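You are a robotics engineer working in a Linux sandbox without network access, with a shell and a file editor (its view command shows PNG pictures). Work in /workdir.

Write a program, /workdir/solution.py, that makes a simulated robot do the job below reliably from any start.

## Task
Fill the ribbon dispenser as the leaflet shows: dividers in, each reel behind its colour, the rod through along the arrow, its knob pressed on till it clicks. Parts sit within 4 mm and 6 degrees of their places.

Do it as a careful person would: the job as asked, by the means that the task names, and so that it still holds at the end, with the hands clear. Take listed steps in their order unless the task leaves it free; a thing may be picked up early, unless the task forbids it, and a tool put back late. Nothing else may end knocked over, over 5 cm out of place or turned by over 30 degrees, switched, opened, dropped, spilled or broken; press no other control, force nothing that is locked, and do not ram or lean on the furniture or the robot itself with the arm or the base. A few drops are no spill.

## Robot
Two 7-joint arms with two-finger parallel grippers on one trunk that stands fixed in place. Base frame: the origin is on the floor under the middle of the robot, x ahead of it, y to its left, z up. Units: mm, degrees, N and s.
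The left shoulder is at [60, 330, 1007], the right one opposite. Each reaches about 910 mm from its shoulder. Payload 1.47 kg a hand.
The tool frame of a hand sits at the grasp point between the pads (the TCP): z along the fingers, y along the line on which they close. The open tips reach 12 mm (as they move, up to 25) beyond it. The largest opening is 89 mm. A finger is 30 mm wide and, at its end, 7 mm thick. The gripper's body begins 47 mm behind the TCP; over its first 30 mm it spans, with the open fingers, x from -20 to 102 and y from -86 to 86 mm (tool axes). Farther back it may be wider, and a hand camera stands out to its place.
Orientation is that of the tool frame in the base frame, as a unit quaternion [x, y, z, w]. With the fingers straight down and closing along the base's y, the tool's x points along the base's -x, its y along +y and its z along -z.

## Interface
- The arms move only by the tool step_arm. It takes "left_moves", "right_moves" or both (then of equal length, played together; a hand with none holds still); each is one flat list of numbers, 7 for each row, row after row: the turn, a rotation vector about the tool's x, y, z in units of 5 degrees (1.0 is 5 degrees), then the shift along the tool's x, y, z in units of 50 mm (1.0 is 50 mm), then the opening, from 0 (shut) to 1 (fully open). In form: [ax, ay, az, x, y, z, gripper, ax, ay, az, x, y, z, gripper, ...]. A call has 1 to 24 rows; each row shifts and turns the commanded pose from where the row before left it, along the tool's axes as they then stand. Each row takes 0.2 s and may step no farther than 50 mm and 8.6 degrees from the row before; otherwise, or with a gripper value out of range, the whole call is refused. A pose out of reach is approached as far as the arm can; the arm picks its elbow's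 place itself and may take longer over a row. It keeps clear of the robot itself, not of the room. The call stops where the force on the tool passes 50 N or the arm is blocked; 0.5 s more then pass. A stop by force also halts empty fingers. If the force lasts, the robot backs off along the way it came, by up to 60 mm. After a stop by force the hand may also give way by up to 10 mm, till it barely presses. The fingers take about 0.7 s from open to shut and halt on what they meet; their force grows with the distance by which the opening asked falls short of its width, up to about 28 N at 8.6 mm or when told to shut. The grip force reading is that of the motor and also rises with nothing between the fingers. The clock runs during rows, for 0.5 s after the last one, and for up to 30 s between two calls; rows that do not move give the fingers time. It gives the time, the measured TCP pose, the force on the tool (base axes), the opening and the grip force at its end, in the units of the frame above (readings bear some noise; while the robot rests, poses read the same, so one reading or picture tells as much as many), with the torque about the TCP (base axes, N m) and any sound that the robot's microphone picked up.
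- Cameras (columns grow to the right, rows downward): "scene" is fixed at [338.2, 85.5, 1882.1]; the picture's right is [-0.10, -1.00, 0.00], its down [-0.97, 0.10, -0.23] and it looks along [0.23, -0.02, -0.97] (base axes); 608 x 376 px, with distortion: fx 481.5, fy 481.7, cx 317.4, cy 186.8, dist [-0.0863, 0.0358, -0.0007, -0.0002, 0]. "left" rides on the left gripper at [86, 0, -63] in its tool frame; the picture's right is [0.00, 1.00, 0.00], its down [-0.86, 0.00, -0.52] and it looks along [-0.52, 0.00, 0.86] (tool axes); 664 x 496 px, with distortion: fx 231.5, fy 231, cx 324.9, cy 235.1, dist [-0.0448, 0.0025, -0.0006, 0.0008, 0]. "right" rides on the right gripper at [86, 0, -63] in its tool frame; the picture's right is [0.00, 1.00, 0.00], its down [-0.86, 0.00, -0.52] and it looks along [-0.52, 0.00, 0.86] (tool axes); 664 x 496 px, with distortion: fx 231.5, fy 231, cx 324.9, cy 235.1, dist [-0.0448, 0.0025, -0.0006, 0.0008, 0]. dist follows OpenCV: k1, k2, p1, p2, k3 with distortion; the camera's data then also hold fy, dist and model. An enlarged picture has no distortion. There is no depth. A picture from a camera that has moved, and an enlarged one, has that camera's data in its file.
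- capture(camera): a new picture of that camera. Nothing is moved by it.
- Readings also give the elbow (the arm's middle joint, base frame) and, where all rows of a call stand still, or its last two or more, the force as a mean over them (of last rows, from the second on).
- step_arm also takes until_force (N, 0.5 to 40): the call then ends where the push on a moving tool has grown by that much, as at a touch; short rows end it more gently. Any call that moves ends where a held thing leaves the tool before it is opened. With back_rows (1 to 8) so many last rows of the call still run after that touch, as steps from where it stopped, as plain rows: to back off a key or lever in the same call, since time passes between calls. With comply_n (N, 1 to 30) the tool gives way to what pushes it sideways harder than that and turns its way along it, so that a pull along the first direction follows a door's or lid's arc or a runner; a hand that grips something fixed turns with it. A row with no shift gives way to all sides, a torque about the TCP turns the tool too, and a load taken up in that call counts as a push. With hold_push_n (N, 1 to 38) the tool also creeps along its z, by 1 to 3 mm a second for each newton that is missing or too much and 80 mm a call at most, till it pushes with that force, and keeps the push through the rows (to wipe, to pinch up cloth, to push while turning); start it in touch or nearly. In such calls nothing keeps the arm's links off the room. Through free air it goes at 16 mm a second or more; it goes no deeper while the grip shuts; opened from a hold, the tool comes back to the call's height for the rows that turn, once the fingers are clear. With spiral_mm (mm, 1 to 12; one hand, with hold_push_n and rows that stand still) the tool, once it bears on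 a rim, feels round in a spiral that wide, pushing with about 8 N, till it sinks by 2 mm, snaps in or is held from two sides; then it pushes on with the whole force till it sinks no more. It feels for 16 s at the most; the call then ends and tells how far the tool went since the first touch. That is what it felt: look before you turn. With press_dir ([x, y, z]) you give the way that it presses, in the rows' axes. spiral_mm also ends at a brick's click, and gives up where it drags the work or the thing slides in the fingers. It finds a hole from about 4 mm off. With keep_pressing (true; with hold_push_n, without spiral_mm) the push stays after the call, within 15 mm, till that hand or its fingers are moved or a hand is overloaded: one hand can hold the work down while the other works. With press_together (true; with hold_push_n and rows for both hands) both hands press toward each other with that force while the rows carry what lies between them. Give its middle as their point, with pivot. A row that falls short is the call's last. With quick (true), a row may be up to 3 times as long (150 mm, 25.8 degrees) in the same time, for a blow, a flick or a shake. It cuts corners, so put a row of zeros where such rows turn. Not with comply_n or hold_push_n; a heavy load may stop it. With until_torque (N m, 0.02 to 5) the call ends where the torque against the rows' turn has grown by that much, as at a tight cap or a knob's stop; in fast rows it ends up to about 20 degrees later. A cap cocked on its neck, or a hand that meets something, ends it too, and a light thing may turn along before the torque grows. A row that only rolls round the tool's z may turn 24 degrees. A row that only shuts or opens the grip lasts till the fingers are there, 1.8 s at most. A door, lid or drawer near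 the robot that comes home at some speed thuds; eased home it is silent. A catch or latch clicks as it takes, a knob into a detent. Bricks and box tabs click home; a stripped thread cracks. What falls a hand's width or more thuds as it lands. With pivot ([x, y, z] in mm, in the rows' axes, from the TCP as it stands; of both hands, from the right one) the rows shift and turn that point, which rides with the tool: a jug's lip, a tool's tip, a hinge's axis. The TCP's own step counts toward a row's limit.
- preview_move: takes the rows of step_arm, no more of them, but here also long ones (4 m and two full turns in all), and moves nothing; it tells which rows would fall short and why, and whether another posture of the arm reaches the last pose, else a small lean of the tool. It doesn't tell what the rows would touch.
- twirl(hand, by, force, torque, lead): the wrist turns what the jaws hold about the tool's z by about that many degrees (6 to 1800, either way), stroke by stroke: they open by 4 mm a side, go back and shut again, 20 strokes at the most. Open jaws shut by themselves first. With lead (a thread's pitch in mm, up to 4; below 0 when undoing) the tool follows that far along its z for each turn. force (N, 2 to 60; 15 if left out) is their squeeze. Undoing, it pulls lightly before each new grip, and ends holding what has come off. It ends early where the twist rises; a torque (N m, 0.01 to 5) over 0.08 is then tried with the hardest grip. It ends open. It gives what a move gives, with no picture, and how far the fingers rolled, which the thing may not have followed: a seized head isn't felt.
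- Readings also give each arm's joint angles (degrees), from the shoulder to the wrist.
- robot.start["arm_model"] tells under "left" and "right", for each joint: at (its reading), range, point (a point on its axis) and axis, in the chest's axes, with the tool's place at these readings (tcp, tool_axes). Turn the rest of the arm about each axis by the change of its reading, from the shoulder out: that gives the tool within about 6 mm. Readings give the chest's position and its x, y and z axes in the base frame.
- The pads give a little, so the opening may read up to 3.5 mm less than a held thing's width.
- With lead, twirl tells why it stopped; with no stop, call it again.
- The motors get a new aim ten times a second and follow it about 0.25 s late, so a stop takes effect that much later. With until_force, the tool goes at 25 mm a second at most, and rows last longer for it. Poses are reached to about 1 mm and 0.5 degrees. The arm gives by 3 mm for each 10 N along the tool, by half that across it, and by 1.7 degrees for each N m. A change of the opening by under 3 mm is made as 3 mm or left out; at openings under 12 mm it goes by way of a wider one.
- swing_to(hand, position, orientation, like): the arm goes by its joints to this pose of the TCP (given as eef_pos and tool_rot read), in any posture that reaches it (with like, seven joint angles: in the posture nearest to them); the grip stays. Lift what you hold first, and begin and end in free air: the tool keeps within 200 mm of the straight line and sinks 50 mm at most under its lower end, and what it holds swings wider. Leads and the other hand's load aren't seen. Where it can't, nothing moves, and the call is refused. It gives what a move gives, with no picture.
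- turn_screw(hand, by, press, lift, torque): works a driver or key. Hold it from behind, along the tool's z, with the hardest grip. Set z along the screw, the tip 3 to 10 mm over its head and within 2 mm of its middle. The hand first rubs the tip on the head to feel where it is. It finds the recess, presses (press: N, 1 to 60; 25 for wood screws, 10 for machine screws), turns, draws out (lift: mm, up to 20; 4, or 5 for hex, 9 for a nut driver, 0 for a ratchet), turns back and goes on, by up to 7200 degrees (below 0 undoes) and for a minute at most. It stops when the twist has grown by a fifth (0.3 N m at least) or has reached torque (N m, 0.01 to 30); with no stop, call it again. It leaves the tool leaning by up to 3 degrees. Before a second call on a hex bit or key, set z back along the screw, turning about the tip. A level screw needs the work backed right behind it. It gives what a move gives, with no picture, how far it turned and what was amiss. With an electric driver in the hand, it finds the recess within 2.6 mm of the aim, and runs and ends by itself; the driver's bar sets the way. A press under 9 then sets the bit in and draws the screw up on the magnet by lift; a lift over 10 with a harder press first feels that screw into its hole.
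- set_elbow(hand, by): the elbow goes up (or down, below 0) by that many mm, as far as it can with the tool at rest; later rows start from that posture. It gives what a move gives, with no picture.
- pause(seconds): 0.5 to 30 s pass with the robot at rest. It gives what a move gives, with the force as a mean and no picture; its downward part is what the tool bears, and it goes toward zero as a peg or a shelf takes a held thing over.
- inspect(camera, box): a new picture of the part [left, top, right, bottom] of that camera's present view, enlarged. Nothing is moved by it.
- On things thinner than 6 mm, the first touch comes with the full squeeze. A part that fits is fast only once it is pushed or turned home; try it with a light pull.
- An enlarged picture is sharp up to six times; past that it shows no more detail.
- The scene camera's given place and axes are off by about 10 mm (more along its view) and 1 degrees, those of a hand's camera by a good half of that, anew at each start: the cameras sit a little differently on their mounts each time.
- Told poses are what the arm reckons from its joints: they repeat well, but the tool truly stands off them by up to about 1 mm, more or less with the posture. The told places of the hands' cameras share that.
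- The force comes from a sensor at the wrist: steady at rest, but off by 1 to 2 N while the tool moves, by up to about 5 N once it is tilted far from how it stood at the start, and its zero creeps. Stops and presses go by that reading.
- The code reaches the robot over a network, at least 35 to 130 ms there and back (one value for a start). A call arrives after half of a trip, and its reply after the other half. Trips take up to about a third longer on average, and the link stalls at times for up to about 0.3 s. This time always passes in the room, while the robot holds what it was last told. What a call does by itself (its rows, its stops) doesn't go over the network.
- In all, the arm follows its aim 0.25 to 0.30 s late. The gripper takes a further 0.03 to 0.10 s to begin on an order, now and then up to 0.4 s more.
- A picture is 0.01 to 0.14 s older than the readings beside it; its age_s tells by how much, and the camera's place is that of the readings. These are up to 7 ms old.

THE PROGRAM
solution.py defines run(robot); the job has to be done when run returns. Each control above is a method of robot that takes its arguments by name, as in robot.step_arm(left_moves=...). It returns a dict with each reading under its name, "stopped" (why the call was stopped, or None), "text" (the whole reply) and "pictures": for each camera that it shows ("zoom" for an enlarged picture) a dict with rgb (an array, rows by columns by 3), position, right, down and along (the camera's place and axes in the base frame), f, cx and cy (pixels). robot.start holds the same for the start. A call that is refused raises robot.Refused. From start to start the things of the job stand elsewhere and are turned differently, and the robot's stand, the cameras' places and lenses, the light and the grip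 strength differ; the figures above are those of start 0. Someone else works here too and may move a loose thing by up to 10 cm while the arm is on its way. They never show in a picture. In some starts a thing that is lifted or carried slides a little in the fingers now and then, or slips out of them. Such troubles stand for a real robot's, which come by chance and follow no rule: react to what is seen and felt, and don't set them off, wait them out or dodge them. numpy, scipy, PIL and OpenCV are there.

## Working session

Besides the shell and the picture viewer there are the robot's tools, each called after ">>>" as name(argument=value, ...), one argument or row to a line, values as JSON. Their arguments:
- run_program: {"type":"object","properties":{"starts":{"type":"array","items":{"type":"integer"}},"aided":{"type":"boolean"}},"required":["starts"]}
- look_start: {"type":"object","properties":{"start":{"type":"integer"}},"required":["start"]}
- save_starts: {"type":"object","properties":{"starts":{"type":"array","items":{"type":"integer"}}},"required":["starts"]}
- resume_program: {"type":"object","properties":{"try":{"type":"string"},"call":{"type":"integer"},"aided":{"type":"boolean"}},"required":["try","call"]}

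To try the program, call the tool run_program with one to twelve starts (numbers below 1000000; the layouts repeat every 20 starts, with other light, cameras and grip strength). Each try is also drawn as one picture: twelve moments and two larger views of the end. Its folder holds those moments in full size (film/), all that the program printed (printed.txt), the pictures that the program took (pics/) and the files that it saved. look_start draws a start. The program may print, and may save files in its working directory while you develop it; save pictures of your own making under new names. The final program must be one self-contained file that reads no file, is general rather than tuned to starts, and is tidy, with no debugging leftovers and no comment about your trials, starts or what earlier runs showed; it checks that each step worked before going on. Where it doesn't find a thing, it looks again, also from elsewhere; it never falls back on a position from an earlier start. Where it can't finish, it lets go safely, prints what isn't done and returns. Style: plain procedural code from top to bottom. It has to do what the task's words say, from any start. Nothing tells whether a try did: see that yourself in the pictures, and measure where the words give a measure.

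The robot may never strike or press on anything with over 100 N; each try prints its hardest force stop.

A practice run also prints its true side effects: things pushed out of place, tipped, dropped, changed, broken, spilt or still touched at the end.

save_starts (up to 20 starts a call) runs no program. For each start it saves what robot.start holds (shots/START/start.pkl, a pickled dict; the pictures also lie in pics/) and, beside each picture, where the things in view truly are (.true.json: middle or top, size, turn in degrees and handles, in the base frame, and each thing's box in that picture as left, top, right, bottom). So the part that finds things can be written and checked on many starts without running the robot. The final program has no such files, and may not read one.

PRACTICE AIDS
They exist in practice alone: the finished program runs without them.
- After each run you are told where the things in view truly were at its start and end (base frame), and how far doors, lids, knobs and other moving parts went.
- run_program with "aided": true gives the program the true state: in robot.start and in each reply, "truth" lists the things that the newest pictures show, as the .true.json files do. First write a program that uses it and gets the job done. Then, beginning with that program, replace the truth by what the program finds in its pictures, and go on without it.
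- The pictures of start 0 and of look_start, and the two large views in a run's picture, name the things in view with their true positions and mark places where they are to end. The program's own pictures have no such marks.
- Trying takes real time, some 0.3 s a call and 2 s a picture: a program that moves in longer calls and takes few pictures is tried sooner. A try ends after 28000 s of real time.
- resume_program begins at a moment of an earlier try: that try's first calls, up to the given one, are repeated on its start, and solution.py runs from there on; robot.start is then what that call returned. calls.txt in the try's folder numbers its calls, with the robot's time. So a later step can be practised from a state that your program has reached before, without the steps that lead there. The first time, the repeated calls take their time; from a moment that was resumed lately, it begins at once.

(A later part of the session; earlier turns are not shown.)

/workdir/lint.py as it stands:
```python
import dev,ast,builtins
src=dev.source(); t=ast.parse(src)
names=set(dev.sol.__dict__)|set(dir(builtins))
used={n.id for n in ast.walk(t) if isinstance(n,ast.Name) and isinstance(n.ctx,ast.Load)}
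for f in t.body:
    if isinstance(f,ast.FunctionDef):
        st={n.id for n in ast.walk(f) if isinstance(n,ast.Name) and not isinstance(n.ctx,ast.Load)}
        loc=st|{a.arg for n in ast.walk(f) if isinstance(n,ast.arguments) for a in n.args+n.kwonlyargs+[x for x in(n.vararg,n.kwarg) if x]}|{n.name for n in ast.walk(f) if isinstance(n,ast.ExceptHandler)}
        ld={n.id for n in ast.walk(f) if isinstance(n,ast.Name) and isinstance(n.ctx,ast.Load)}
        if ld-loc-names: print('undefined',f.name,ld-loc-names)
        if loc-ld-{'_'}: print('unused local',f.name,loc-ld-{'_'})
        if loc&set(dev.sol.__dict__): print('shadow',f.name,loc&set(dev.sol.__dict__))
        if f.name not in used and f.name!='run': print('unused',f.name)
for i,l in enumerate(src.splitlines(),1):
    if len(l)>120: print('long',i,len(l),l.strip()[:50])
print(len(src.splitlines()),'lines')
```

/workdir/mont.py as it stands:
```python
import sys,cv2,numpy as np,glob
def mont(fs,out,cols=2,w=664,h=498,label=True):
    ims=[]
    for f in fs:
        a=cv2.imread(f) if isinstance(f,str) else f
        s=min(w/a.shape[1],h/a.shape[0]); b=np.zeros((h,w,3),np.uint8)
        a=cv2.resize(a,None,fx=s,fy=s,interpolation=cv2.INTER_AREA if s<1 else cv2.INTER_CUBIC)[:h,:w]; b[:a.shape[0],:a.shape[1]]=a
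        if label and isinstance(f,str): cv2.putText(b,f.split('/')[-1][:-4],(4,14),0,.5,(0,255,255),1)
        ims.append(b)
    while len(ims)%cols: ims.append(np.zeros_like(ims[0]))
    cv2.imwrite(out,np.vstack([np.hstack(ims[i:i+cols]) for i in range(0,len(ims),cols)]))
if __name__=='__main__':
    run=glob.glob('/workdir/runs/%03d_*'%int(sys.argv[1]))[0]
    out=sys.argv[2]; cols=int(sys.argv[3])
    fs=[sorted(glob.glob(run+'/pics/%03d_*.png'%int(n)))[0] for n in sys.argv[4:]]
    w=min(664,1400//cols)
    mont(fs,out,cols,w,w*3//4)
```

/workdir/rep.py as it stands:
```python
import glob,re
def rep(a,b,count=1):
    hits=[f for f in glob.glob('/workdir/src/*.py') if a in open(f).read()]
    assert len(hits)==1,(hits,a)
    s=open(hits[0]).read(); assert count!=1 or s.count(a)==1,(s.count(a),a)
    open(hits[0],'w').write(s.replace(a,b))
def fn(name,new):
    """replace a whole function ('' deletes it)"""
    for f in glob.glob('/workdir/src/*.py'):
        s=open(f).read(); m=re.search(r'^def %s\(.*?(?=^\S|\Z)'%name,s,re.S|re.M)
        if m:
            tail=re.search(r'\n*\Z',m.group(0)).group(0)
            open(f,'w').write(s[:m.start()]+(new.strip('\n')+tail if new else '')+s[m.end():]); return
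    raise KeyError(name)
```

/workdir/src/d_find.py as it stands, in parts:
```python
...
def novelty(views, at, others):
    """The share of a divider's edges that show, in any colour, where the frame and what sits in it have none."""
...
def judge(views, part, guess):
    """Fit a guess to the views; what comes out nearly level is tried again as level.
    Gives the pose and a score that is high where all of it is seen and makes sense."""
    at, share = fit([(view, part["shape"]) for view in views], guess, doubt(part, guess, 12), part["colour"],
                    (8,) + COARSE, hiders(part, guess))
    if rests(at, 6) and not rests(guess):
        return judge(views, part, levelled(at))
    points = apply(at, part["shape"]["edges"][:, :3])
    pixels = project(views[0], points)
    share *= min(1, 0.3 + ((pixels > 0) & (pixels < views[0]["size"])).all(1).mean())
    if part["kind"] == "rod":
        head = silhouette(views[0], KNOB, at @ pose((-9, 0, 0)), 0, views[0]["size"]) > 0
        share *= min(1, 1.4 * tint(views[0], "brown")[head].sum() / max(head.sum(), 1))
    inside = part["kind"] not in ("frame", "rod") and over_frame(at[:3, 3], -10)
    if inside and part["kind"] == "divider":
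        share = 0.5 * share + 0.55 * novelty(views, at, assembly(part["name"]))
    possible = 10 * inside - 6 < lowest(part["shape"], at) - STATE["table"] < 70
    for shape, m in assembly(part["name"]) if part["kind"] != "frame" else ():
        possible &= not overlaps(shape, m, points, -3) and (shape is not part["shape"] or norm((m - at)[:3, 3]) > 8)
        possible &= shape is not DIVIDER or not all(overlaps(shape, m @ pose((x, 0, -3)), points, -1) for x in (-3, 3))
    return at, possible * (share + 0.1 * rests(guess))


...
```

```bash
cd /workdir && cat src/f_steps.py src/z_run.py; cat dev.py
```

```text
# ---------------------------------------------------------------- the steps of the job

def find_frame():
    """Search for the frame; its x stays at the end that it was nearer to."""
    part = new_part("frame", "frame", 0, STATE["frame"][1, 3])
    at = find(part)
    at = at if at[:3, 0] @ STATE["frame"][:3, 0] > 0 else at @ ABOUT
    STATE["frame"], STATE["seated"]["frame"] = pose(at[:3, 3], (0, 0, bearing(at[:3, 0]))), part


def workplace():
    """Where the frame is filled: between the trays, arrow to the right, its line passing beside the rod's forks."""
    survey()
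    band = abs(GRID[:, 0, 0] - STATE["front"] - 190) < 110
    beside = ~over_frame(GRID[band], 15)
    covered = (beside & (STATE["heights"][band] > 1)).sum(0) > 0.6 * beside.sum(0)
    trays = GRID[0, binary_opening(covered, np.ones(15)), 1]
    middles = ((trays[1:] + trays[:-1]) / 2)[np.diff(trays) > 2 * HALF]
    if not len(middles):
        raise RuntimeError("there is no room between the trays")
    middle = min(middles, key=lambda y: abs(y - STATE["frame"][1, 3]))
    places = [pose((STATE["forks"] + x, middle + y, STATE["table"] + AXIS), (0, 0, -90))
              for x in (50, -55) for y in (0, -10, 10)]
    ends = [(KINDS[kind], pose((x, 0, 50))) for kind, x in (("divider", SLOTS[-1]), ("reel", BAYS[0]))]
    return min(places, key=lambda at: max(605, *(stretch(kind["hand"], at @ end @ kind["grip"]) for kind, end in ends)))


def move_frame():
    """Grip the frame across, lift it just over the trays' rims, bring it to its workplace and turn it there."""
    goal = STATE["workplace"] = workplace()
    frame, part = STATE["frame"], STATE["seated"]["frame"]
    choices = [(hand, grasp((x, 0, -24), heading, 0, 74)) for x in (0, -25, 25, -50, 50, -75, 75)
               for hand in HANDS for heading in (0, 180)]
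    for hand, grip in sorted(choices, key=lambda c: abs(c[1][0, 3]) + stretch(c[0], frame @ c[1]) / 20):
        first, last = twist(hand, frame @ grip), twist(hand, goal @ grip)
        if abs(last - first) < 215 and abs(first) < 170 and all(reaches(hand, m @ grip) for m in (frame, goal)):
            break
    else:
        raise RuntimeError("no hand reaches the frame")
    park(OTHER[hand])
    travel(hand, shifted(frame @ grip, (0, 0, 130)), 89)
    locate_frame(hand)
    frame = STATE["frame"]
    go(hand, shifted(frame @ grip, (0, 0, 50)), rest=1)
    if not move(hand, frame @ grip, step=10, until_force=5) or abs(jaws(hand, 0) - 74) > 3:
        raise RuntimeError("the fingers did not shut on the frame")
    STATE["held"][hand] = (part, inv(grip))
    way = (frame, shifted(frame, (*(goal - frame)[:2, 3], 0)), shifted(goal, (0, 0, (frame - goal)[2, 3])))
    steer(hand, *(shifted(m, (0, 0, 19)) for m in way), step=16)
    steer(hand, shifted(goal, (0, 0, -1)), step=4, until_force=4)
    frame = tool(hand) @ inv(grip)
    STATE["frame"] = pose(frame[:3, 3], (0, 0, bearing(frame[:3, 0])))
    release(hand, 15)


def prepare():
    """Find the rod's forks and the frame, and read its label. Gives the colours along the arrow."""
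    survey()
    STATE["forks"] = find(new_part("rod", "rod", 0, 250))[0, 3]
    find_frame()
    if STATE["frame"][0, 1] < 0:
        STATE["frame"] = STATE["frame"] @ ABOUT
    label = read_label()
    if label is None:
        STATE["frame"] = STATE["frame"] @ ABOUT
        move_frame()
        label = read_label()
    if label is None:
        raise RuntimeError("the label can't be read")
    colours, arrow = label
    STATE["table"], STATE["workplace"][2, 3] = STATE["frame"][2, 3] - AXIS, STATE["frame"][2, 3]
    if arrow < 0:
        STATE["frame"] = STATE["frame"] @ ABOUT
    return colours[::int(arrow)]


def overview(hand):
    """See the whole frame from this hand's side; search for it if it is gone, and bring it back to its place."""
    for _ in range(5):
        try:
            off = inv(STATE["workplace"]) @ STATE["frame"]
            if (abs(off[:3, 3]) > (30, 12, 4)).any() or abs(bearing(off[:3, 0])) > 4:
                move_frame()
            park(OTHER[hand])
            travel(hand, viewpoint(STATE["frame"][:3, 3], -90 * SIDE[hand], 25, 270, 18), 89)
            before, view = STATE["frame"], locate_frame(hand)
            if norm((STATE["frame"] - before)[:3, 3]) < 8:
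                return view
        except RuntimeError as trouble:
            let_go(trouble)
            find_frame()
    raise RuntimeError("the frame does not stay in its place")


def check(hand, parts):
    """Look at the frame. A part counts as seated once it sits true in its place, and until it is plainly off it.
    A divider or the knob also has to have been felt to go home."""
    view = overview(hand)
    for part in parts:
        seat = STATE["frame"] @ part["seat"]
        at, share = fit([(view, part["shape"])], seat, part["play"], part["colour"], COARSE[1:], assembly(part["name"]))
        off = inv(seat) @ at
        if share > 0.45 and norm(off[:2, 3]) < 3.2 and abs(off[2, 3]) < 3.5 and off[0, 0] > np.cos(np.radians(5.5)):
            if part["kind"] in ("reel", "rod") or part.get("home"):
                STATE["seated"][part["name"]] = part
        elif (share < 0.38 or share > 0.6 and norm(off[:2, 3]) > 4) and not STATE["threaded"]:
            STATE["seated"].pop(part["name"], None)
            part["home"] = False


def insert_divider(part):
    """The left hand lowers it into its slot while the right one watches how it sits in the fingers."""
    fetch(part)
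    carry("left", STATE["frame"] @ part["seat"])
    locate_frame("left")
    carry("left", STATE["frame"] @ part["seat"])
    travel("right", viewpoint(apply(STATE["frame"] @ part["seat"], (0, 0, 20)), 90, 50, 230), 89)
    for shifts in ((0, 0.7, -0.7), (0, 1.2, -1.2)):
        steer("left", STATE["frame"] @ part["seat"] @ pose((0, 0, 28)), step=10, until_force=3)
        views = [locate_frame("left"), look("left", DIVIDER, STATE["frame"] @ part["seat"], 25)]
        STATE["frame"] = fit_frame(views, FINE)[0]
        regard("left", witness("right", DIVIDER, tool("left") @ STATE["held"]["left"][1])[1:])
        seat = STATE["frame"] @ part["seat"]
        for x in shifts:
            steer("left", seat @ pose((x, 0, 20)), step=5, rest=1, until_force=5)
            steer("left", seat @ pose((x, 0, -1)), step=3, until_force=3)
            if (inv(seat) @ tool("left") @ STATE["held"]["left"][1])[2, 3] < 2.8:
                part["home"] = True
                return release("left", 16)
    raise RuntimeError(f"the {part['name']} does not go into its slot")


def insert_reel(part):
    """The right hand sets it between the dividers, where the fingers have only a little room."""
    fetch(part)
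    carry("right", STATE["frame"] @ part["seat"])
    at, share = fit_frame([look("right", FRAME, STATE["frame"])])
    if share < 0.45 or abs((inv(STATE["frame"]) @ at)[1, 3]) > 3:
        raise RuntimeError("the frame is not where it was")
    seat = STATE["frame"] @ part["seat"]
    for height in (50, 34):
        go("right", seat @ pose((0, 0, height)) @ part["grip"], step=8, until_force=4)
    regard("right")
    slid = (part["grip"] @ STATE["held"]["right"][1])[:3, 3]
    for x in slid[0] - np.clip(slid[0], -1, 1) + np.array([0, 1, -1, 2, -2]):
        steer("right", seat @ pose((x, 0, 32)), step=5, rest=1, until_force=8)
        steer("right", seat @ pose((x, 0, -1)), step=4, until_force=3)
        if (inv(seat) @ tool("right") @ STATE["held"]["right"][1])[2, 3] < 5:
            return release("right", 11)
    raise RuntimeError(f"the {part['name']} does not go down between the dividers")


def rod_line(depth):
    """The rod's pose with its tip so far into the frame."""
    return STATE["frame"] @ pose((depth - HALF - ROD_LENGTH, 0, 0))


def clear_line(knob):
    """Lay the knob aside if it lies where the rod and the hand on it have to pass."""
    for _ in range(3):
        at = find(knob)
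        x, y, _ = apply(inv(STATE["frame"]), at[:3, 3])
        if abs(y) > 42 or not -HALF - ROD_LENGTH - 80 < x < 0:
            return
        pick(knob, at, passing_grips(knob, face_hole(knob, at)))
    raise RuntimeError("the knob stays in the rod's way")


def start_rod(part):
    """The left hand threads the rod most of the way; the right one watches its tip, then that the frame stays put."""
    fetch(part)
    carry("left", rod_line(-25))
    for heights in ((35, 0), (0,), (0,), (0,)):
        for height in heights:
            if not steer("left", shifted(rod_line(-25), (0, 0, height)), step=8, until_force=3):
                raise RuntimeError("the rod met something before the frame")
            views, tip = [], apply(rod_line(-25), (ROD_LENGTH, 0, height))
            for heading, slope in ((65, 15), (50, 45)):
                places = [viewpoint(tip, heading + turn, slope, 240) for turn in (0, 6, 12, 18)]
                travel("right", max(places, key=lambda m: reaches("right", m)), 89)
                views += witness("right", REEL, pose(tip))
            regard("left", views)
        travel("right", viewpoint(STATE["frame"][:3, 3], 90, 35, 290, 18))
        line, first = rod_line(0), watch_frame(STATE["frame"])
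        seen, offset = first, STATE["frame"] @ inv(first)
        steer("left", line @ pose((-6, 0, 0)), step=8)
        for depth in (12, 50, 90, 130, 170, 205):
            there = steer("left", line @ pose((depth, 0, 0)), step=8, until_force=5)
            before, seen = seen, watch_frame(seen)
            if not there or norm((seen - before)[:3, 3]) > 7:
                break
        STATE["frame"] = offset @ seen
        if (inv(rod_line(0)) @ tool("left") @ STATE["held"]["left"][1])[0, 3] > 150:
            STATE["threaded"] = True
            return release("left", 16)
        steer("left", rod_line(-25), step=10)
        STATE["frame"] = offset @ watch_frame(seen)
    raise RuntimeError("the rod does not go through")


def watch_frame(before):
    """The frame as the right camera sees it now; the rod may have pushed or pulled it along."""
    _, at, share = sight_frame("right", before, 40)
    return at if share > 0.5 else before


def behind_head(depth):
    """The tool pose at which the shut left fingers just touch the rod's head."""
    return rod_line(depth) @ grasp((-18 - 15, 0, -9), 180, 0, 0)


def insert_rod(part):
    """Thread the rod, then push it home with shut fingers, so that it finds the last hole by itself."""
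    if not STATE["threaded"]:
        clear_line(part["knob"])
        start_rod(part)
        overview("left")
    travel("left", shifted(behind_head(135), (0, 0, 50)), 0)
    go("left", behind_head(135), step=10, until_force=4)
    move("left", behind_head(ROD_LENGTH + 0.5), step=8, until_force=6)
    move("left", shifted(aim("left"), (0, 10, 0)), shifted(aim("left"), (0, 10, 70)), step=15)


def press_knob(part):
    """The right hand presses the knob on till it snaps, against the left one behind the rod's head."""
    fetch(part)
    carry("right", STATE["frame"] @ part["seat"] @ pose((24, 0, 0)))
    travel("left", shifted(behind_head(ROD_LENGTH - 8), (0, 0, 50)), 0)
    go("left", behind_head(ROD_LENGTH - 8), behind_head(ROD_LENGTH), step=8)
    steer("right", STATE["frame"] @ part["seat"] @ pose((24, 0, 0)), step=8, until_force=3)
    for _ in range(3):
        locate_frame("right")
        regard("right")
        seat, STATE["heard"] = STATE["frame"] @ part["seat"], ""
        idle = reading("right", "ft_force")[1]
        steer("right", seat @ pose((18, 0, 0)), step=5, rest=1)
        for gap in range(3, -30, -3):
            steer("right", seat @ pose((gap, 0, 0)), step=2, until_force=25)
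            if "snap" in STATE["heard"] or abs(reading("right", "ft_force")[1] - idle) > 26:
                break
        if "snap" in STATE["heard"]:
            part["home"] = True
            move("left", behind_head(ROD_LENGTH - 25), step=4)
            travelled = (inv(seat) @ tool("right") @ STATE["held"]["right"][1])[0, 3]
            STATE["frame"] = STATE["frame"] @ pose((travelled, 0, 0))
            return release("right", 16)
        steer("right", seat @ pose((24, 0, 0)), step=5)
        steer("right", seat @ pose((24, 0, 0)))
    raise RuntimeError("the knob does not click")


def begin(robot):
    STATE.clear()
    STATE.update(robot=robot, reading=dict(robot.start), heard="", table=740.0, front=380, seated={}, held={},
                 failed=[], threaded=False, frame=pose((500, 0, 776), (0, 0, -90)), workplace=pose(),
                 heights=np.full(GRID.shape[:2], 62.0), opening={hand: 1.0 for hand in HANDS},
                 mount={hand: MOUNT for hand in HANDS}, white={hand: np.ones(3, np.float32) for hand in HANDS})
    STATE["aim"] = {hand: tool(hand) for hand in HANDS}


def persist(step, *arguments):
    """Do a step; after a trouble, let go and begin it anew."""
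    for _ in range(6):
        try:
            return step(*arguments)
        except RuntimeError as trouble:
            let_go(trouble)
    raise RuntimeError("too many troubles")


def install(part, parts):
    """Put the part in, and look whether it and those before it sit in their places; in doubt, from both sides."""
    steps = {"divider": insert_divider, "reel": insert_reel, "rod": insert_rod, "knob": press_knob}
    hands = [part["hand"]]
    try:
        steps[part["kind"]](part)
        hands.append(OTHER[part["hand"]])
    except RuntimeError as trouble:
        let_go(trouble)
    for hand in hands:
        persist(check, hand, parts)
        if part["name"] in STATE["seated"]:
            break


def run(robot):
    begin(robot)
    parts, tries = [], []
    try:
        for hand in HANDS:
            park(OTHER[hand])
            persist(calibrate, hand)
        colours = persist(prepare)
        persist(overview, "left")
        left, right = STATE["workplace"][1, 3] + (260, -270)
        parts += [new_part(f"divider {n}", "divider", x, left) for n, x in enumerate(SLOTS[::-1], 1)]
        parts += [new_part(f"{colour} reel", "reel", x, right, colour=colour) for colour, x in zip(colours, BAYS)]
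        knob = new_part("knob", "knob", HALF + 10.5, left)
        parts += [new_part("rod", "rod", -HALF, left, knob=knob), knob]
        while missing := [index for index, part in enumerate(parts) if part["name"] not in STATE["seated"]]:
            tries.append(missing[0])
            if tries.count(missing[0]) > 8:
                raise RuntimeError(f"the {parts[missing[0]]['name']} does not go into its place")
            install(parts[missing[0]], parts[:max(tries) + 1])
        print("The dispenser is filled.")
    except RuntimeError as trouble:
        undone = [part["name"] for part in parts if part["name"] not in STATE["seated"]] or ["everything"]
        print(f"Stopped: {trouble}. Not done: {', '.join(undone)}.")
    try:
        let_go()
    except RuntimeError as trouble:
        print(f"The hands are not clear: {trouble}.")
"""development helpers: loads src/*.py into one namespace"""
import glob,pickle,sys,time,types,os,linecache
from mont import mont
def source(): return ''.join(open(f).read() for f in sorted(glob.glob('/workdir/%s/*.py'%os.environ.get('SRC','src'))))
sol=types.ModuleType('sol'); _s=source(); linecache.cache['sol']=(len(_s),None,_s.splitlines(True),'sol'); exec(compile(_s,'sol','exec'),sol.__dict__)
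globals().update({k:v for k,v in sol.__dict__.items() if not k.startswith('__')})
np.set_printoptions(precision=2,suppress=True,linewidth=200)
def overlay(v,items,scale=1):
    a=np.clip(v['rgb'],0,255).astype(np.uint8)[...,::-1].copy()
    if scale!=1: a=cv2.resize(a,None,fx=scale,fy=scale,interpolation=cv2.INTER_CUBIC)
    for s,M,*o in items:
        P,u,n,out=sol.seen_edges(v,s,M,list(o[0] if o else [])+list(v.get('hidden by',[])))
        for p,m,k in zip(u,n,out):
            t=m[::-1]*[1,-1]*1.5; p=(p+.5)*scale-.5
            cv2.line(a,tuple(((p-t)*16).astype(int)),tuple(((p+t)*16).astype(int)),(255,0,255) if k else (255,255,0),1,cv2.LINE_AA,4)
    return a
def fmt(M): return '[%.1f %.1f %.1f|%.1f %.1f %.1f]'%(*M[:3,3],*Rotation.from_matrix(M[:3,:3]).as_euler('xyz',degrees=True))
def fmte(M): return '[%.2f %.2f %.2f|%.2f %.2f %.2f]'%(*M[:3,3],*turn_of(M))
D={'n':0,'fit':0,'truth':[],'f':None,'views':{}}
def log(*a):
    if D['f'] is None: D['f']=open('log.txt','w',buffering=1); print(os.getcwd(),file=D['f'])
    print(*a,file=D['f'])
def name_of(s): return next((k for k in('FRAME','DIVIDER','REEL','ROD','KNOB') if getattr(sol,k) is s),'shape')
def caller():
    return next(sys._getframe(k).f_code.co_name for k in range(3,9) if sys._getframe(k).f_code.co_name not in('go','steer','f','jaws','move'))
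def hook():
    import warnings; warnings.simplefilter('ignore'); cv2.setNumThreads(1)
    o=dict(sol.__dict__); os.makedirs('ov',exist_ok=True)
    import json,random
    INJ=json.load(open('/workdir/inject.json')) if os.path.exists('/workdir/inject.json') else {}
    def inject(kw):
        st=[f.f_code.co_name for f,_ in __import__('traceback').walk_stack(None)]
        hand=next(k[:-6] for k in kw if k.endswith('_moves'))
        if 'carry' not in st or hand not in sol.STATE['held'] or 'let_go' in st: return False
        if 'rng' not in D: D['rng']=random.Random(str(sol.STATE['robot'].start['right_eef_pos'])+str(INJ.get('seed'))); D['drops']={}
        kind=sol.STATE['held'][hand][0]['kind']; rows=np.reshape(kw[hand+'_moves'],(-1,7)); R=D['rng']
        if D['drops'].get(kind,0)>=INJ.get('max',1) or R.random()>INJ.get(kind,0)*(INJ.get('lift',1) if 'lift' in st else INJ.get('carry',1)): return False
        k=len(rows) if 'lift' in st or R.random()<INJ.get('end',.5) else R.randint(2,len(rows)); D['drops'][kind]=D['drops'].get(kind,0)+1
        w=min((reading(hand,'gripper_width')+R.uniform(9,14))/89,1)
        o['call']('step_arm',**{hand+'_moves':rows[:k].ravel().tolist()}); D['n']+=1
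        kw[hand+'_moves']=[0,0,0,0,0,0,w]*3+[0]*21; log('INJECT',kind,'lift' if 'lift' in st else 'carry',D['n']+1); print('(injected drop: %s)'%kind); return True
    def call(name,**kw):
        hit=name=='step_arm' and INJ and inject(kw)
        r=o['call'](name,**kw); D['n']+=1
        if hit: r['stopped']='injected'
        if r.get('truth') is not None and r.get('pictures'): 
            D['truth']=r['truth']; K=D.setdefault('known',[])
            for t in r['truth']:
                same=[k for k in K if k[0]==t['name']]; c=np.array(t['centre']); row=[t['name'],c,t.get('yaw'),t.get('tilt')]
                k=min(same,key=lambda k:norm(k[1]-c)) if same else None
                if k is None or norm(k[1]-c)>4:
                    if k is not None and 'divider' not in t['name']: K[:]=[u for u in K if u is not k]
                    K.append(row); log('   TRUE',D['n'],t['name'],t['centre'],t.get('yaw'),t.get('tilt'),'new' if k is None else 'was %s'%k[1])
        if r.get('stopped') or 'sound' in r.get('text','').lower() or 'heard' in r.get('text','').lower(): log('   ! call',D['n'],r.get('stopped'),[l for l in r['text'].splitlines() if 'sound' in l.lower() or 'heard' in l.lower()])
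        return r
    def move(hand,*goals,**kw):
        ok=o['move'](hand,*goals,**kw); M=tool(hand); j=reading(hand,'joint angles')
        e=''
        if goals: e='err %s %s'%(M[:3,3]-goals[-1][:3,3],turn_of(M@inv(goals[-1])))
        log(' c%d %s %s:'%(D['n'],caller(),hand[0]),M[:3,3].round(1),'h%.0f'%wrap(heading_of(M)),e,'w',reading(hand,'gripper_width'),'F',reading(hand,'ft_force'),'j',np.round(j).astype(int),'' if ok else 'STOP')
        return ok
    def look(hand,*a,**kw):
        v=o['look'](hand,*a,**kw); v['n']=D['n']; v['truth']=D['truth']; v['hand']=hand
        pickle.dump({**v,'rgb':cv2.imencode('.png',np.clip(v['rgb'],0,255).round().astype(np.uint8))[1],'hsv':None,'over frame':None,'tints':{},'state':{k:STATE.get(k) for k in('front','back','wall','table','frame','middle','workplace')},'seated':[(p['name'],p['kind'],p['seat']) for p in STATE['seated'].values()],'tool':tool(hand),'w':reading(hand,'gripper_width')},open('ov/%03d.pkl'%D['n'],'wb'))
        return v
    def fit(sights,at,freedom,colour,spreads,others=()):
        M,q=o['fit'](sights,at,freedom,colour,spreads,others); who=sys._getframe(1).f_code.co_name
        who=sys._getframe(2).f_code.co_name if who in('<genexpr>','fit_frame') else who
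        if who in('best_fit','recognise','judge'): return M,q
        if who=='check': D.setdefault('chk',[]).append('%.2f/%.1f'%(q,norm((inv(at)@M)[:3,3]))); return M,q
        return report(who,sights,at,colour,others,M,q)
    def best_fit(sights,guesses,freedom,colour,others=()):
        M,q=o['best_fit'](sights,guesses,freedom,colour,others); return report(sys._getframe(1).f_code.co_name.replace('sight_frame','locate_frame:'+sys._getframe(3).f_code.co_name),sights,guesses[0],colour,others,M,q)
    def recognise(views,part,poses):
        M,q=o['recognise'](views,part,poses); return report('recognise',[(v,part['shape']) for v in views],poses[0],part['colour'],sol.assembly(part['name']),M,q)
    def report(who,sights,at,colour,others,M,q):
        D['fit']+=1; nm=name_of(sights[0][1])
        key={'FRAME':'frame','DIVIDER':'divider','REEL':colour+' satin','ROD':'ribbon rod','KNOB':'knob'}.get(nm,'?')
        c=apply(M,[(0,0,-8) if nm=='FRAME' else (0,0,-3) if nm=='DIVIDER' else (118.5,0,0) if nm=='ROD' else (0,0,0)])[0]
        T=sorted([t for t in sights[-1][0].get('truth') or [] if key in t['name']],key=lambda t:norm(t['centre']-c))
        log(' fit%d %s %s pics %s q%.2f'%(D['fit'],who,nm,[v['n'] for v,_ in sights],q),fmt(M),'moved',fmte(inv(at)@M),('vs truth %s yaw %s tilt %s'%((c-T[0]['centre']).round(1),T[0].get('yaw'),T[0].get('tilt'))) if T else '')
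        for v,s in sights: cv2.imwrite('ov/f%03d_%03d.jpg'%(D['fit'],v['n']),overlay(v,[(s,M,others)]))
        return M,q
    sol.call,sol.move,sol.look,sol.fit,sol.best_fit,sol.recognise=call,move,look,fit,best_fit,recognise
    def loud(*a): print(*a); log('PRINT',*a)
    sol.print=loud
    def traced(n):
        def f(*a,**k):
            if n==INJ.get('stop'): print('(dev stop)'); raise KeyboardInterrupt
            log('>>',n,*[x['name'] if isinstance(x,dict) and 'name' in x else x for x in a if isinstance(x,(str,dict))]); r=o[n](*a,**k)
            if n=='read_label': log('<<',n,r)
            if n=='check': log('<< check',len(STATE['seated'])-1,*D.pop('chk',[]))
            if n=='survey': log('<<',[(k,round(STATE[k])) for k in('front','back','wall')])
            if n in('workplace','free_spot','find','face_hole'): log('<<',n,None if r is None else fmt(r))
            return r
        return f
    for n in('survey','find','read_label','workplace','move_frame','check','insert_divider','insert_reel','insert_rod','clear_line','take','free_spot','put_down','let_go','face_hole','nudge','start_rod','press_knob'): setattr(sol,n,traced(n))
    globals().update(call=call,move=move,look=look,fit=fit)
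def loadview(run,n):
    v=pickle.load(open('%s/ov/%03d.pkl'%(run,n),'rb')); v['rgb']=cv2.imdecode(v['rgb'],1).astype(np.float32)
    v['hsv']=cv2.cvtColor(cv2.GaussianBlur(v['rgb'],(0,0),.9)/255,cv2.COLOR_RGB2HSV); v['size']=np.array(v['rgb'].shape[1::-1])
    v['over frame']=sol.silhouette(v,sol.FRAME,v['state']['frame'],0,v['size'])>0; return v
```

```bash
cd /workdir && python3 - <<'E'
from rep import *
rep("share = 0.5 * share + 0.55 * novelty(","share = 0.3 * share + 0.75 * novelty(")
E
python3 lint.py; cat slips.py; python3 slips.py | tail -70; nproc
```

```text
1614 lines
import glob,re
n=0
for f in sorted(glob.glob('runs/0[0-9][0-9]_*/log.txt')):
    L=open(f).read().splitlines(); n+=1
    for i,l in enumerate(L):
        if 'left the tool' in l and l.startswith('   !') and not any('INJECT' in x for x in L[max(0,i-4):i]):
            nxt=next((x for x in L[i:i+3] if re.match(r' c\d+ ',x)),'')
            prev=next((x for x in L[i::-1] if re.match(r' c\d+ ',x)),'')
            what=next((x for x in L[i::-1] if x.startswith(('>> take','>> move_frame'))),'')
            land=next((x for x in L[i:i+25] if 'TRUE' in x),'')
            g=lambda s:re.sub(r'\.\d*| h-?\d.*| err.*|^ c\d+ | [lr]:','',s)
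            print(f[5:-8].replace('_start',':'),what[3:].replace('take ',''),(re.findall(r'row \d+',l)+[''])[0],'|',g(prev),'->',g(nxt),'|',re.sub(r'.*TRUE \d+ [a-z ]+| was.*|\.0','',land))
print(n)
011:10   | travel [576  237 919] -> travel [464 -42 849] | [177, -96, 48] 43 90
013:10 left divider 1 row 6 | take [577 285 789] -> carry [567 285 854] | 
013:10 left divider 5 row 6 | take [579 429 788] -> carry [571 429  854] | 
013:2 move_frame row 6 | move_frame [520  51 768] -> move_frame [545   25 786] | [528, 60, 768] -5 0
014:10 left divider 5 row 6 | take [575 237 787] -> carry [574 233  853] | 
015:14 left divider 2 row 7 | take [731 329 787] -> carry [581  -9 853] | [589, 0, 781] -94 90
015:5 move_frame row 6 | move_frame [ 525  -133  768] -> move_frame [ 494  -115  787] | [525, -144, 768] -172 0
015:8 left divider 1 row 6 | take [680 181 788] -> carry [675 171 852] | 
016:6 left divider 1 row 7 | take [631  280 787] -> carry [628 259 853] | [643, 280, 768] -90 0
017:11 left divider 2 row 6 | take [631 181 787] -> carry [630 180 851] | 
017:16 left divider 2 row 21 | carry [731 135 853] -> carry [ 585 -105  854 ] | [598, -120, 762] 0 91
017:16 left divider 2 row 6 | take [731 182 787] -> carry [731 182 854 ] | [732, 181, 768] -90 0
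018:16 left divider 3 row 5 | take [731 134 788] -> carry [731 134 847] | 
018:16 left divider 3 row 8 | carry [697 114 834] -> carry [668 210 836] | [700, 210, 755] -175 91
020:1 left divider 2 row 3 | take [ 477 -104  779] -> take [ 481 -110   796 ] | [507, -70, 768] -88 0
020:1 left divider 2 row 1 | take [ 492 -108  779] -> take [ 495 -114  795] | [528, -73, 768] -85 0
020:14 left divider 2 row 4 | carry [702  93 853] -> put_down [701  92 822] | [737, 92, 763] -90 0
020:14 left divider 4 row 6 | take [730 378 787 ] -> carry [730 378 852] | [732, 379, 768] -90 0
020:16 left divider 3 row 6 | take [730 327 788] -> carry [730 327 852] | 
020:3 left divider 1 row 23 | carry [587  -3 832] -> carry [593  -49 840] | [579, -65, 742] 7 90
021:19 left divider 4 row 6 | take [580 329 787] -> carry [580 329 851] | 
021:19 left divider 4 row 7 | take [577 329 787 ] -> carry [577 329 851] | [577, 329, 768] -90 0
022:2 right knob row 7 | carry [418  58 838] -> carry [445  14 838] | [407, 110, 749] -44 0
022:5 move_frame row 10 | move_frame [ 461  -108  768] -> move_frame [ 494 -115  790] | [504, -133, 768] -165 0
022:7 left divider 2 row 7 | take [730 180  786] -> carry [729 179 854] | [743, 182, 768] -90 4
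022:7 left divider 4 row 5 | take [730 275 787] -> carry [730  276 851] | 
022:7 right knob row 6 | take [711 -85 770] -> carry [711 -86 840] | [685, -87, 751] 124 90
023:104 left divider 3 row 6 | take [625 376 788] -> carry [625 376 851] | [617, 376, 768] -93 0
023:110 left divider 1 row 16 | carry [576 285 853] -> carry [549  60 854] | [537, -4, 768] -90 0
023:110 left divider 1 row 3 | take [555 166 777] -> carry [553 167 802] | [590, 384, 768] -95 0
024:104 left knob row 1 | put_down [611  13 787] -> put_down [611  13 787] | [611, -6, 751] -77 90
025:117 left divider 2 row 18 | carry [681  84 873] -> carry [ 545 -140  874] | [573, -83, 768] -174 90
025:117 left divider 4 row 8 | take [681 276 788 ] -> carry [680 276 872] | [683, 298, 755] 90 108
025:119 left divider 1 row 6 | take [581 234 788] -> carry [580 234 860] | 
025:119 left divider 4 row 5 | take [581  332 788] -> carry [581 332 857] | 
025:120 left divider 2 row 9 | take [654 109  783] -> carry [654 108 873] | 
028:120 left divider 2 row 22 | carry [681 234 872] -> carry [532  -10 871] | [172, 58, 48] 100 90
028:120 left divider 5 row 5 | carry [627  78 850 ] -> carry [630   34 850] | [650, 67, 742] -143 90
028:120 left divider 4 row 11 | carry [638  61 850] -> carry [635 -36 849] | [646, -35, 742] -178 90
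029:120 move_frame row 21 | move_frame [581  -9 768] -> move_frame [539  29 790] | [565, 28, 768] -105 0
029:131 left divider 1 row 5 | take [630 182  788] -> carry [630 181 856] | 
030:122 left divider 5 row 3 | take [546 -42 807 ] -> carry [544 -41 842] | 
030:139 move_frame row 7 | move_frame [517  15 768] -> move_frame [545  25 791] | [534, 36, 768] 37 0
136
2
```

```bash
cd /workdir && cat t34.py; time python3 t34.py 2>&1 | tail -35
```

```text
"""recognise on the stray cases"""
from reg import *
C=[c for c in pickle.load(open('my/strays.pkl','rb')) if '016_start6' not in c[0] and (len(sys.argv)<2 or re.search(sys.argv[1],c[0][5:]+':%d'%c[1]))]
def one(c):
    run,a,b,t=c; v1,v2=view(run,a),view(run,b); setstate(v1); ctr=np.array(t['centre']); t0=time.time()
    n=max(int(f[-7:-4]) for f in glob.glob(run+'/ov/*.pkl') if int(f[-7:-4])<a and pickle.load(open(f,'rb'))['f']<500); v0=view(run,n)
    name='divider x' if 'divider' in t['name'] else 'knob' if 'knob' in t['name'] else t['name'].split()[0]+' reel'
    part=part_of(name,0); part["near"]=ctr[:2]; part["taken"]=True; G=sol.guesses(v0,part); off=(0,0,-3) if 'divider' in name else (0,0,0)
    G=[g for g in G if norm(g[0][:2,3]-ctr[:2])<50]
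    if not G: G=[[pose((*ctr[:2]+4,765),(0,0,k*30)) for k in range(6)]]; print('no guess',run,a)
    A,q1=sol.recognise([v1],part,G[0]); B,q2=sol.recognise([v1,v2],part,[A]+G[0])
    e=norm(apply(B,off)-ctr); tl=lean_of(B[:3,2] if 'divider' in name else B[:3,0]); dt=abs(tl-t['tilt']) if 'divider' in name else min(abs(tl-t['tilt']),abs(180-tl-t['tilt']))
    cv2.imwrite('my/s_%s_%d.jpg'%(run[5:],a),np.hstack([overlay(v,[(part['shape'],B,sol.assembly())]) for v in (v1,v2)]))
    return run[5:],a,'q1 %.2f q2 %.2f e %.1f tilt %d/%d %.0fs'%(q1,q2,e,tl,t['tilt'],time.time()-t0),'BAD' if e>4 or dt>8 else 'LOW' if q1<.45 or q2<.62 else ''
if __name__=='__main__':
    R=Pool(2).map(one,C,1)
    for r in R:
        if r[-1] or len(sys.argv)>1: print(*r)
    print(len(R),'cases',sum(bool(r[-1]) for r in R),'bad')
no guess runs/015_start14 168
no guess runs/018_start1 133
no guess runs/015_start14 181
015_start14 168 q1 0.83 q2 0.71 e 5.7 tilt 160/90 6s BAD
015_start14 181 q1 0.97 q2 0.79 e 6.3 tilt 0/90 6s BAD
018_start10 126 q1 0.59 q2 0.55 e 8.5 tilt 0/13 6s BAD
30 cases 3 bad
real	1m13.343s
user	2m23.476s
sys	0m0.845s
```

```bash
cd /workdir && SRC=src_029 python3 t34.py '015_start14|018_start10' 2>&1 | tail; python3 t34.py '015_start14|018_start10' | tail; python3 -c "
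from mont import mont
import glob
mont(sorted(glob.glob('my/s_015_start14_*.jpg'))+sorted(glob.glob('my/s_018_start10_*.jpg')),'my/m.jpg',2,700,263)"
```

```text
no guess runs/015_start14 181
015_start14 168 q1 0.78 q2 0.64 e 2.1 tilt 90/90 5s 
015_start14 181 q1 0.83 q2 0.80 e 6.3 tilt 0/90 5s BAD
018_start10 106 q1 0.70 q2 0.64 e 2.0 tilt 16/16 6s 
018_start10 126 q1 0.59 q2 0.55 e 8.5 tilt 0/13 6s BAD
018_start10 152 q1 0.63 q2 0.64 e 0.8 tilt 90/90 7s 
018_start10 213 q1 1.10 q2 1.10 e 0.2 tilt 90/90 3s 
018_start10 238 q1 1.09 q2 1.09 e 0.8 tilt 90/90 3s 
018_start10 263 q1 1.10 q2 1.05 e 1.0 tilt 89/90 5s 
8 cases 2 bad
no guess runs/015_start14 181
015_start14 168 q1 0.83 q2 0.71 e 5.7 tilt 160/90 5s BAD
015_start14 181 q1 0.97 q2 0.79 e 6.3 tilt 0/90 5s BAD
018_start10 106 q1 0.70 q2 0.64 e 2.0 tilt 16/16 6s 
018_start10 126 q1 0.59 q2 0.55 e 8.5 tilt 0/13 6s BAD
018_start10 152 q1 0.63 q2 0.64 e 0.8 tilt 90/90 6s 
018_start10 213 q1 1.10 q2 1.10 e 0.2 tilt 90/90 3s 
018_start10 238 q1 1.09 q2 1.09 e 0.8 tilt 90/90 3s 
018_start10 263 q1 1.10 q2 1.05 e 1.0 tilt 89/90 5s 
8 cases 3 bad
```

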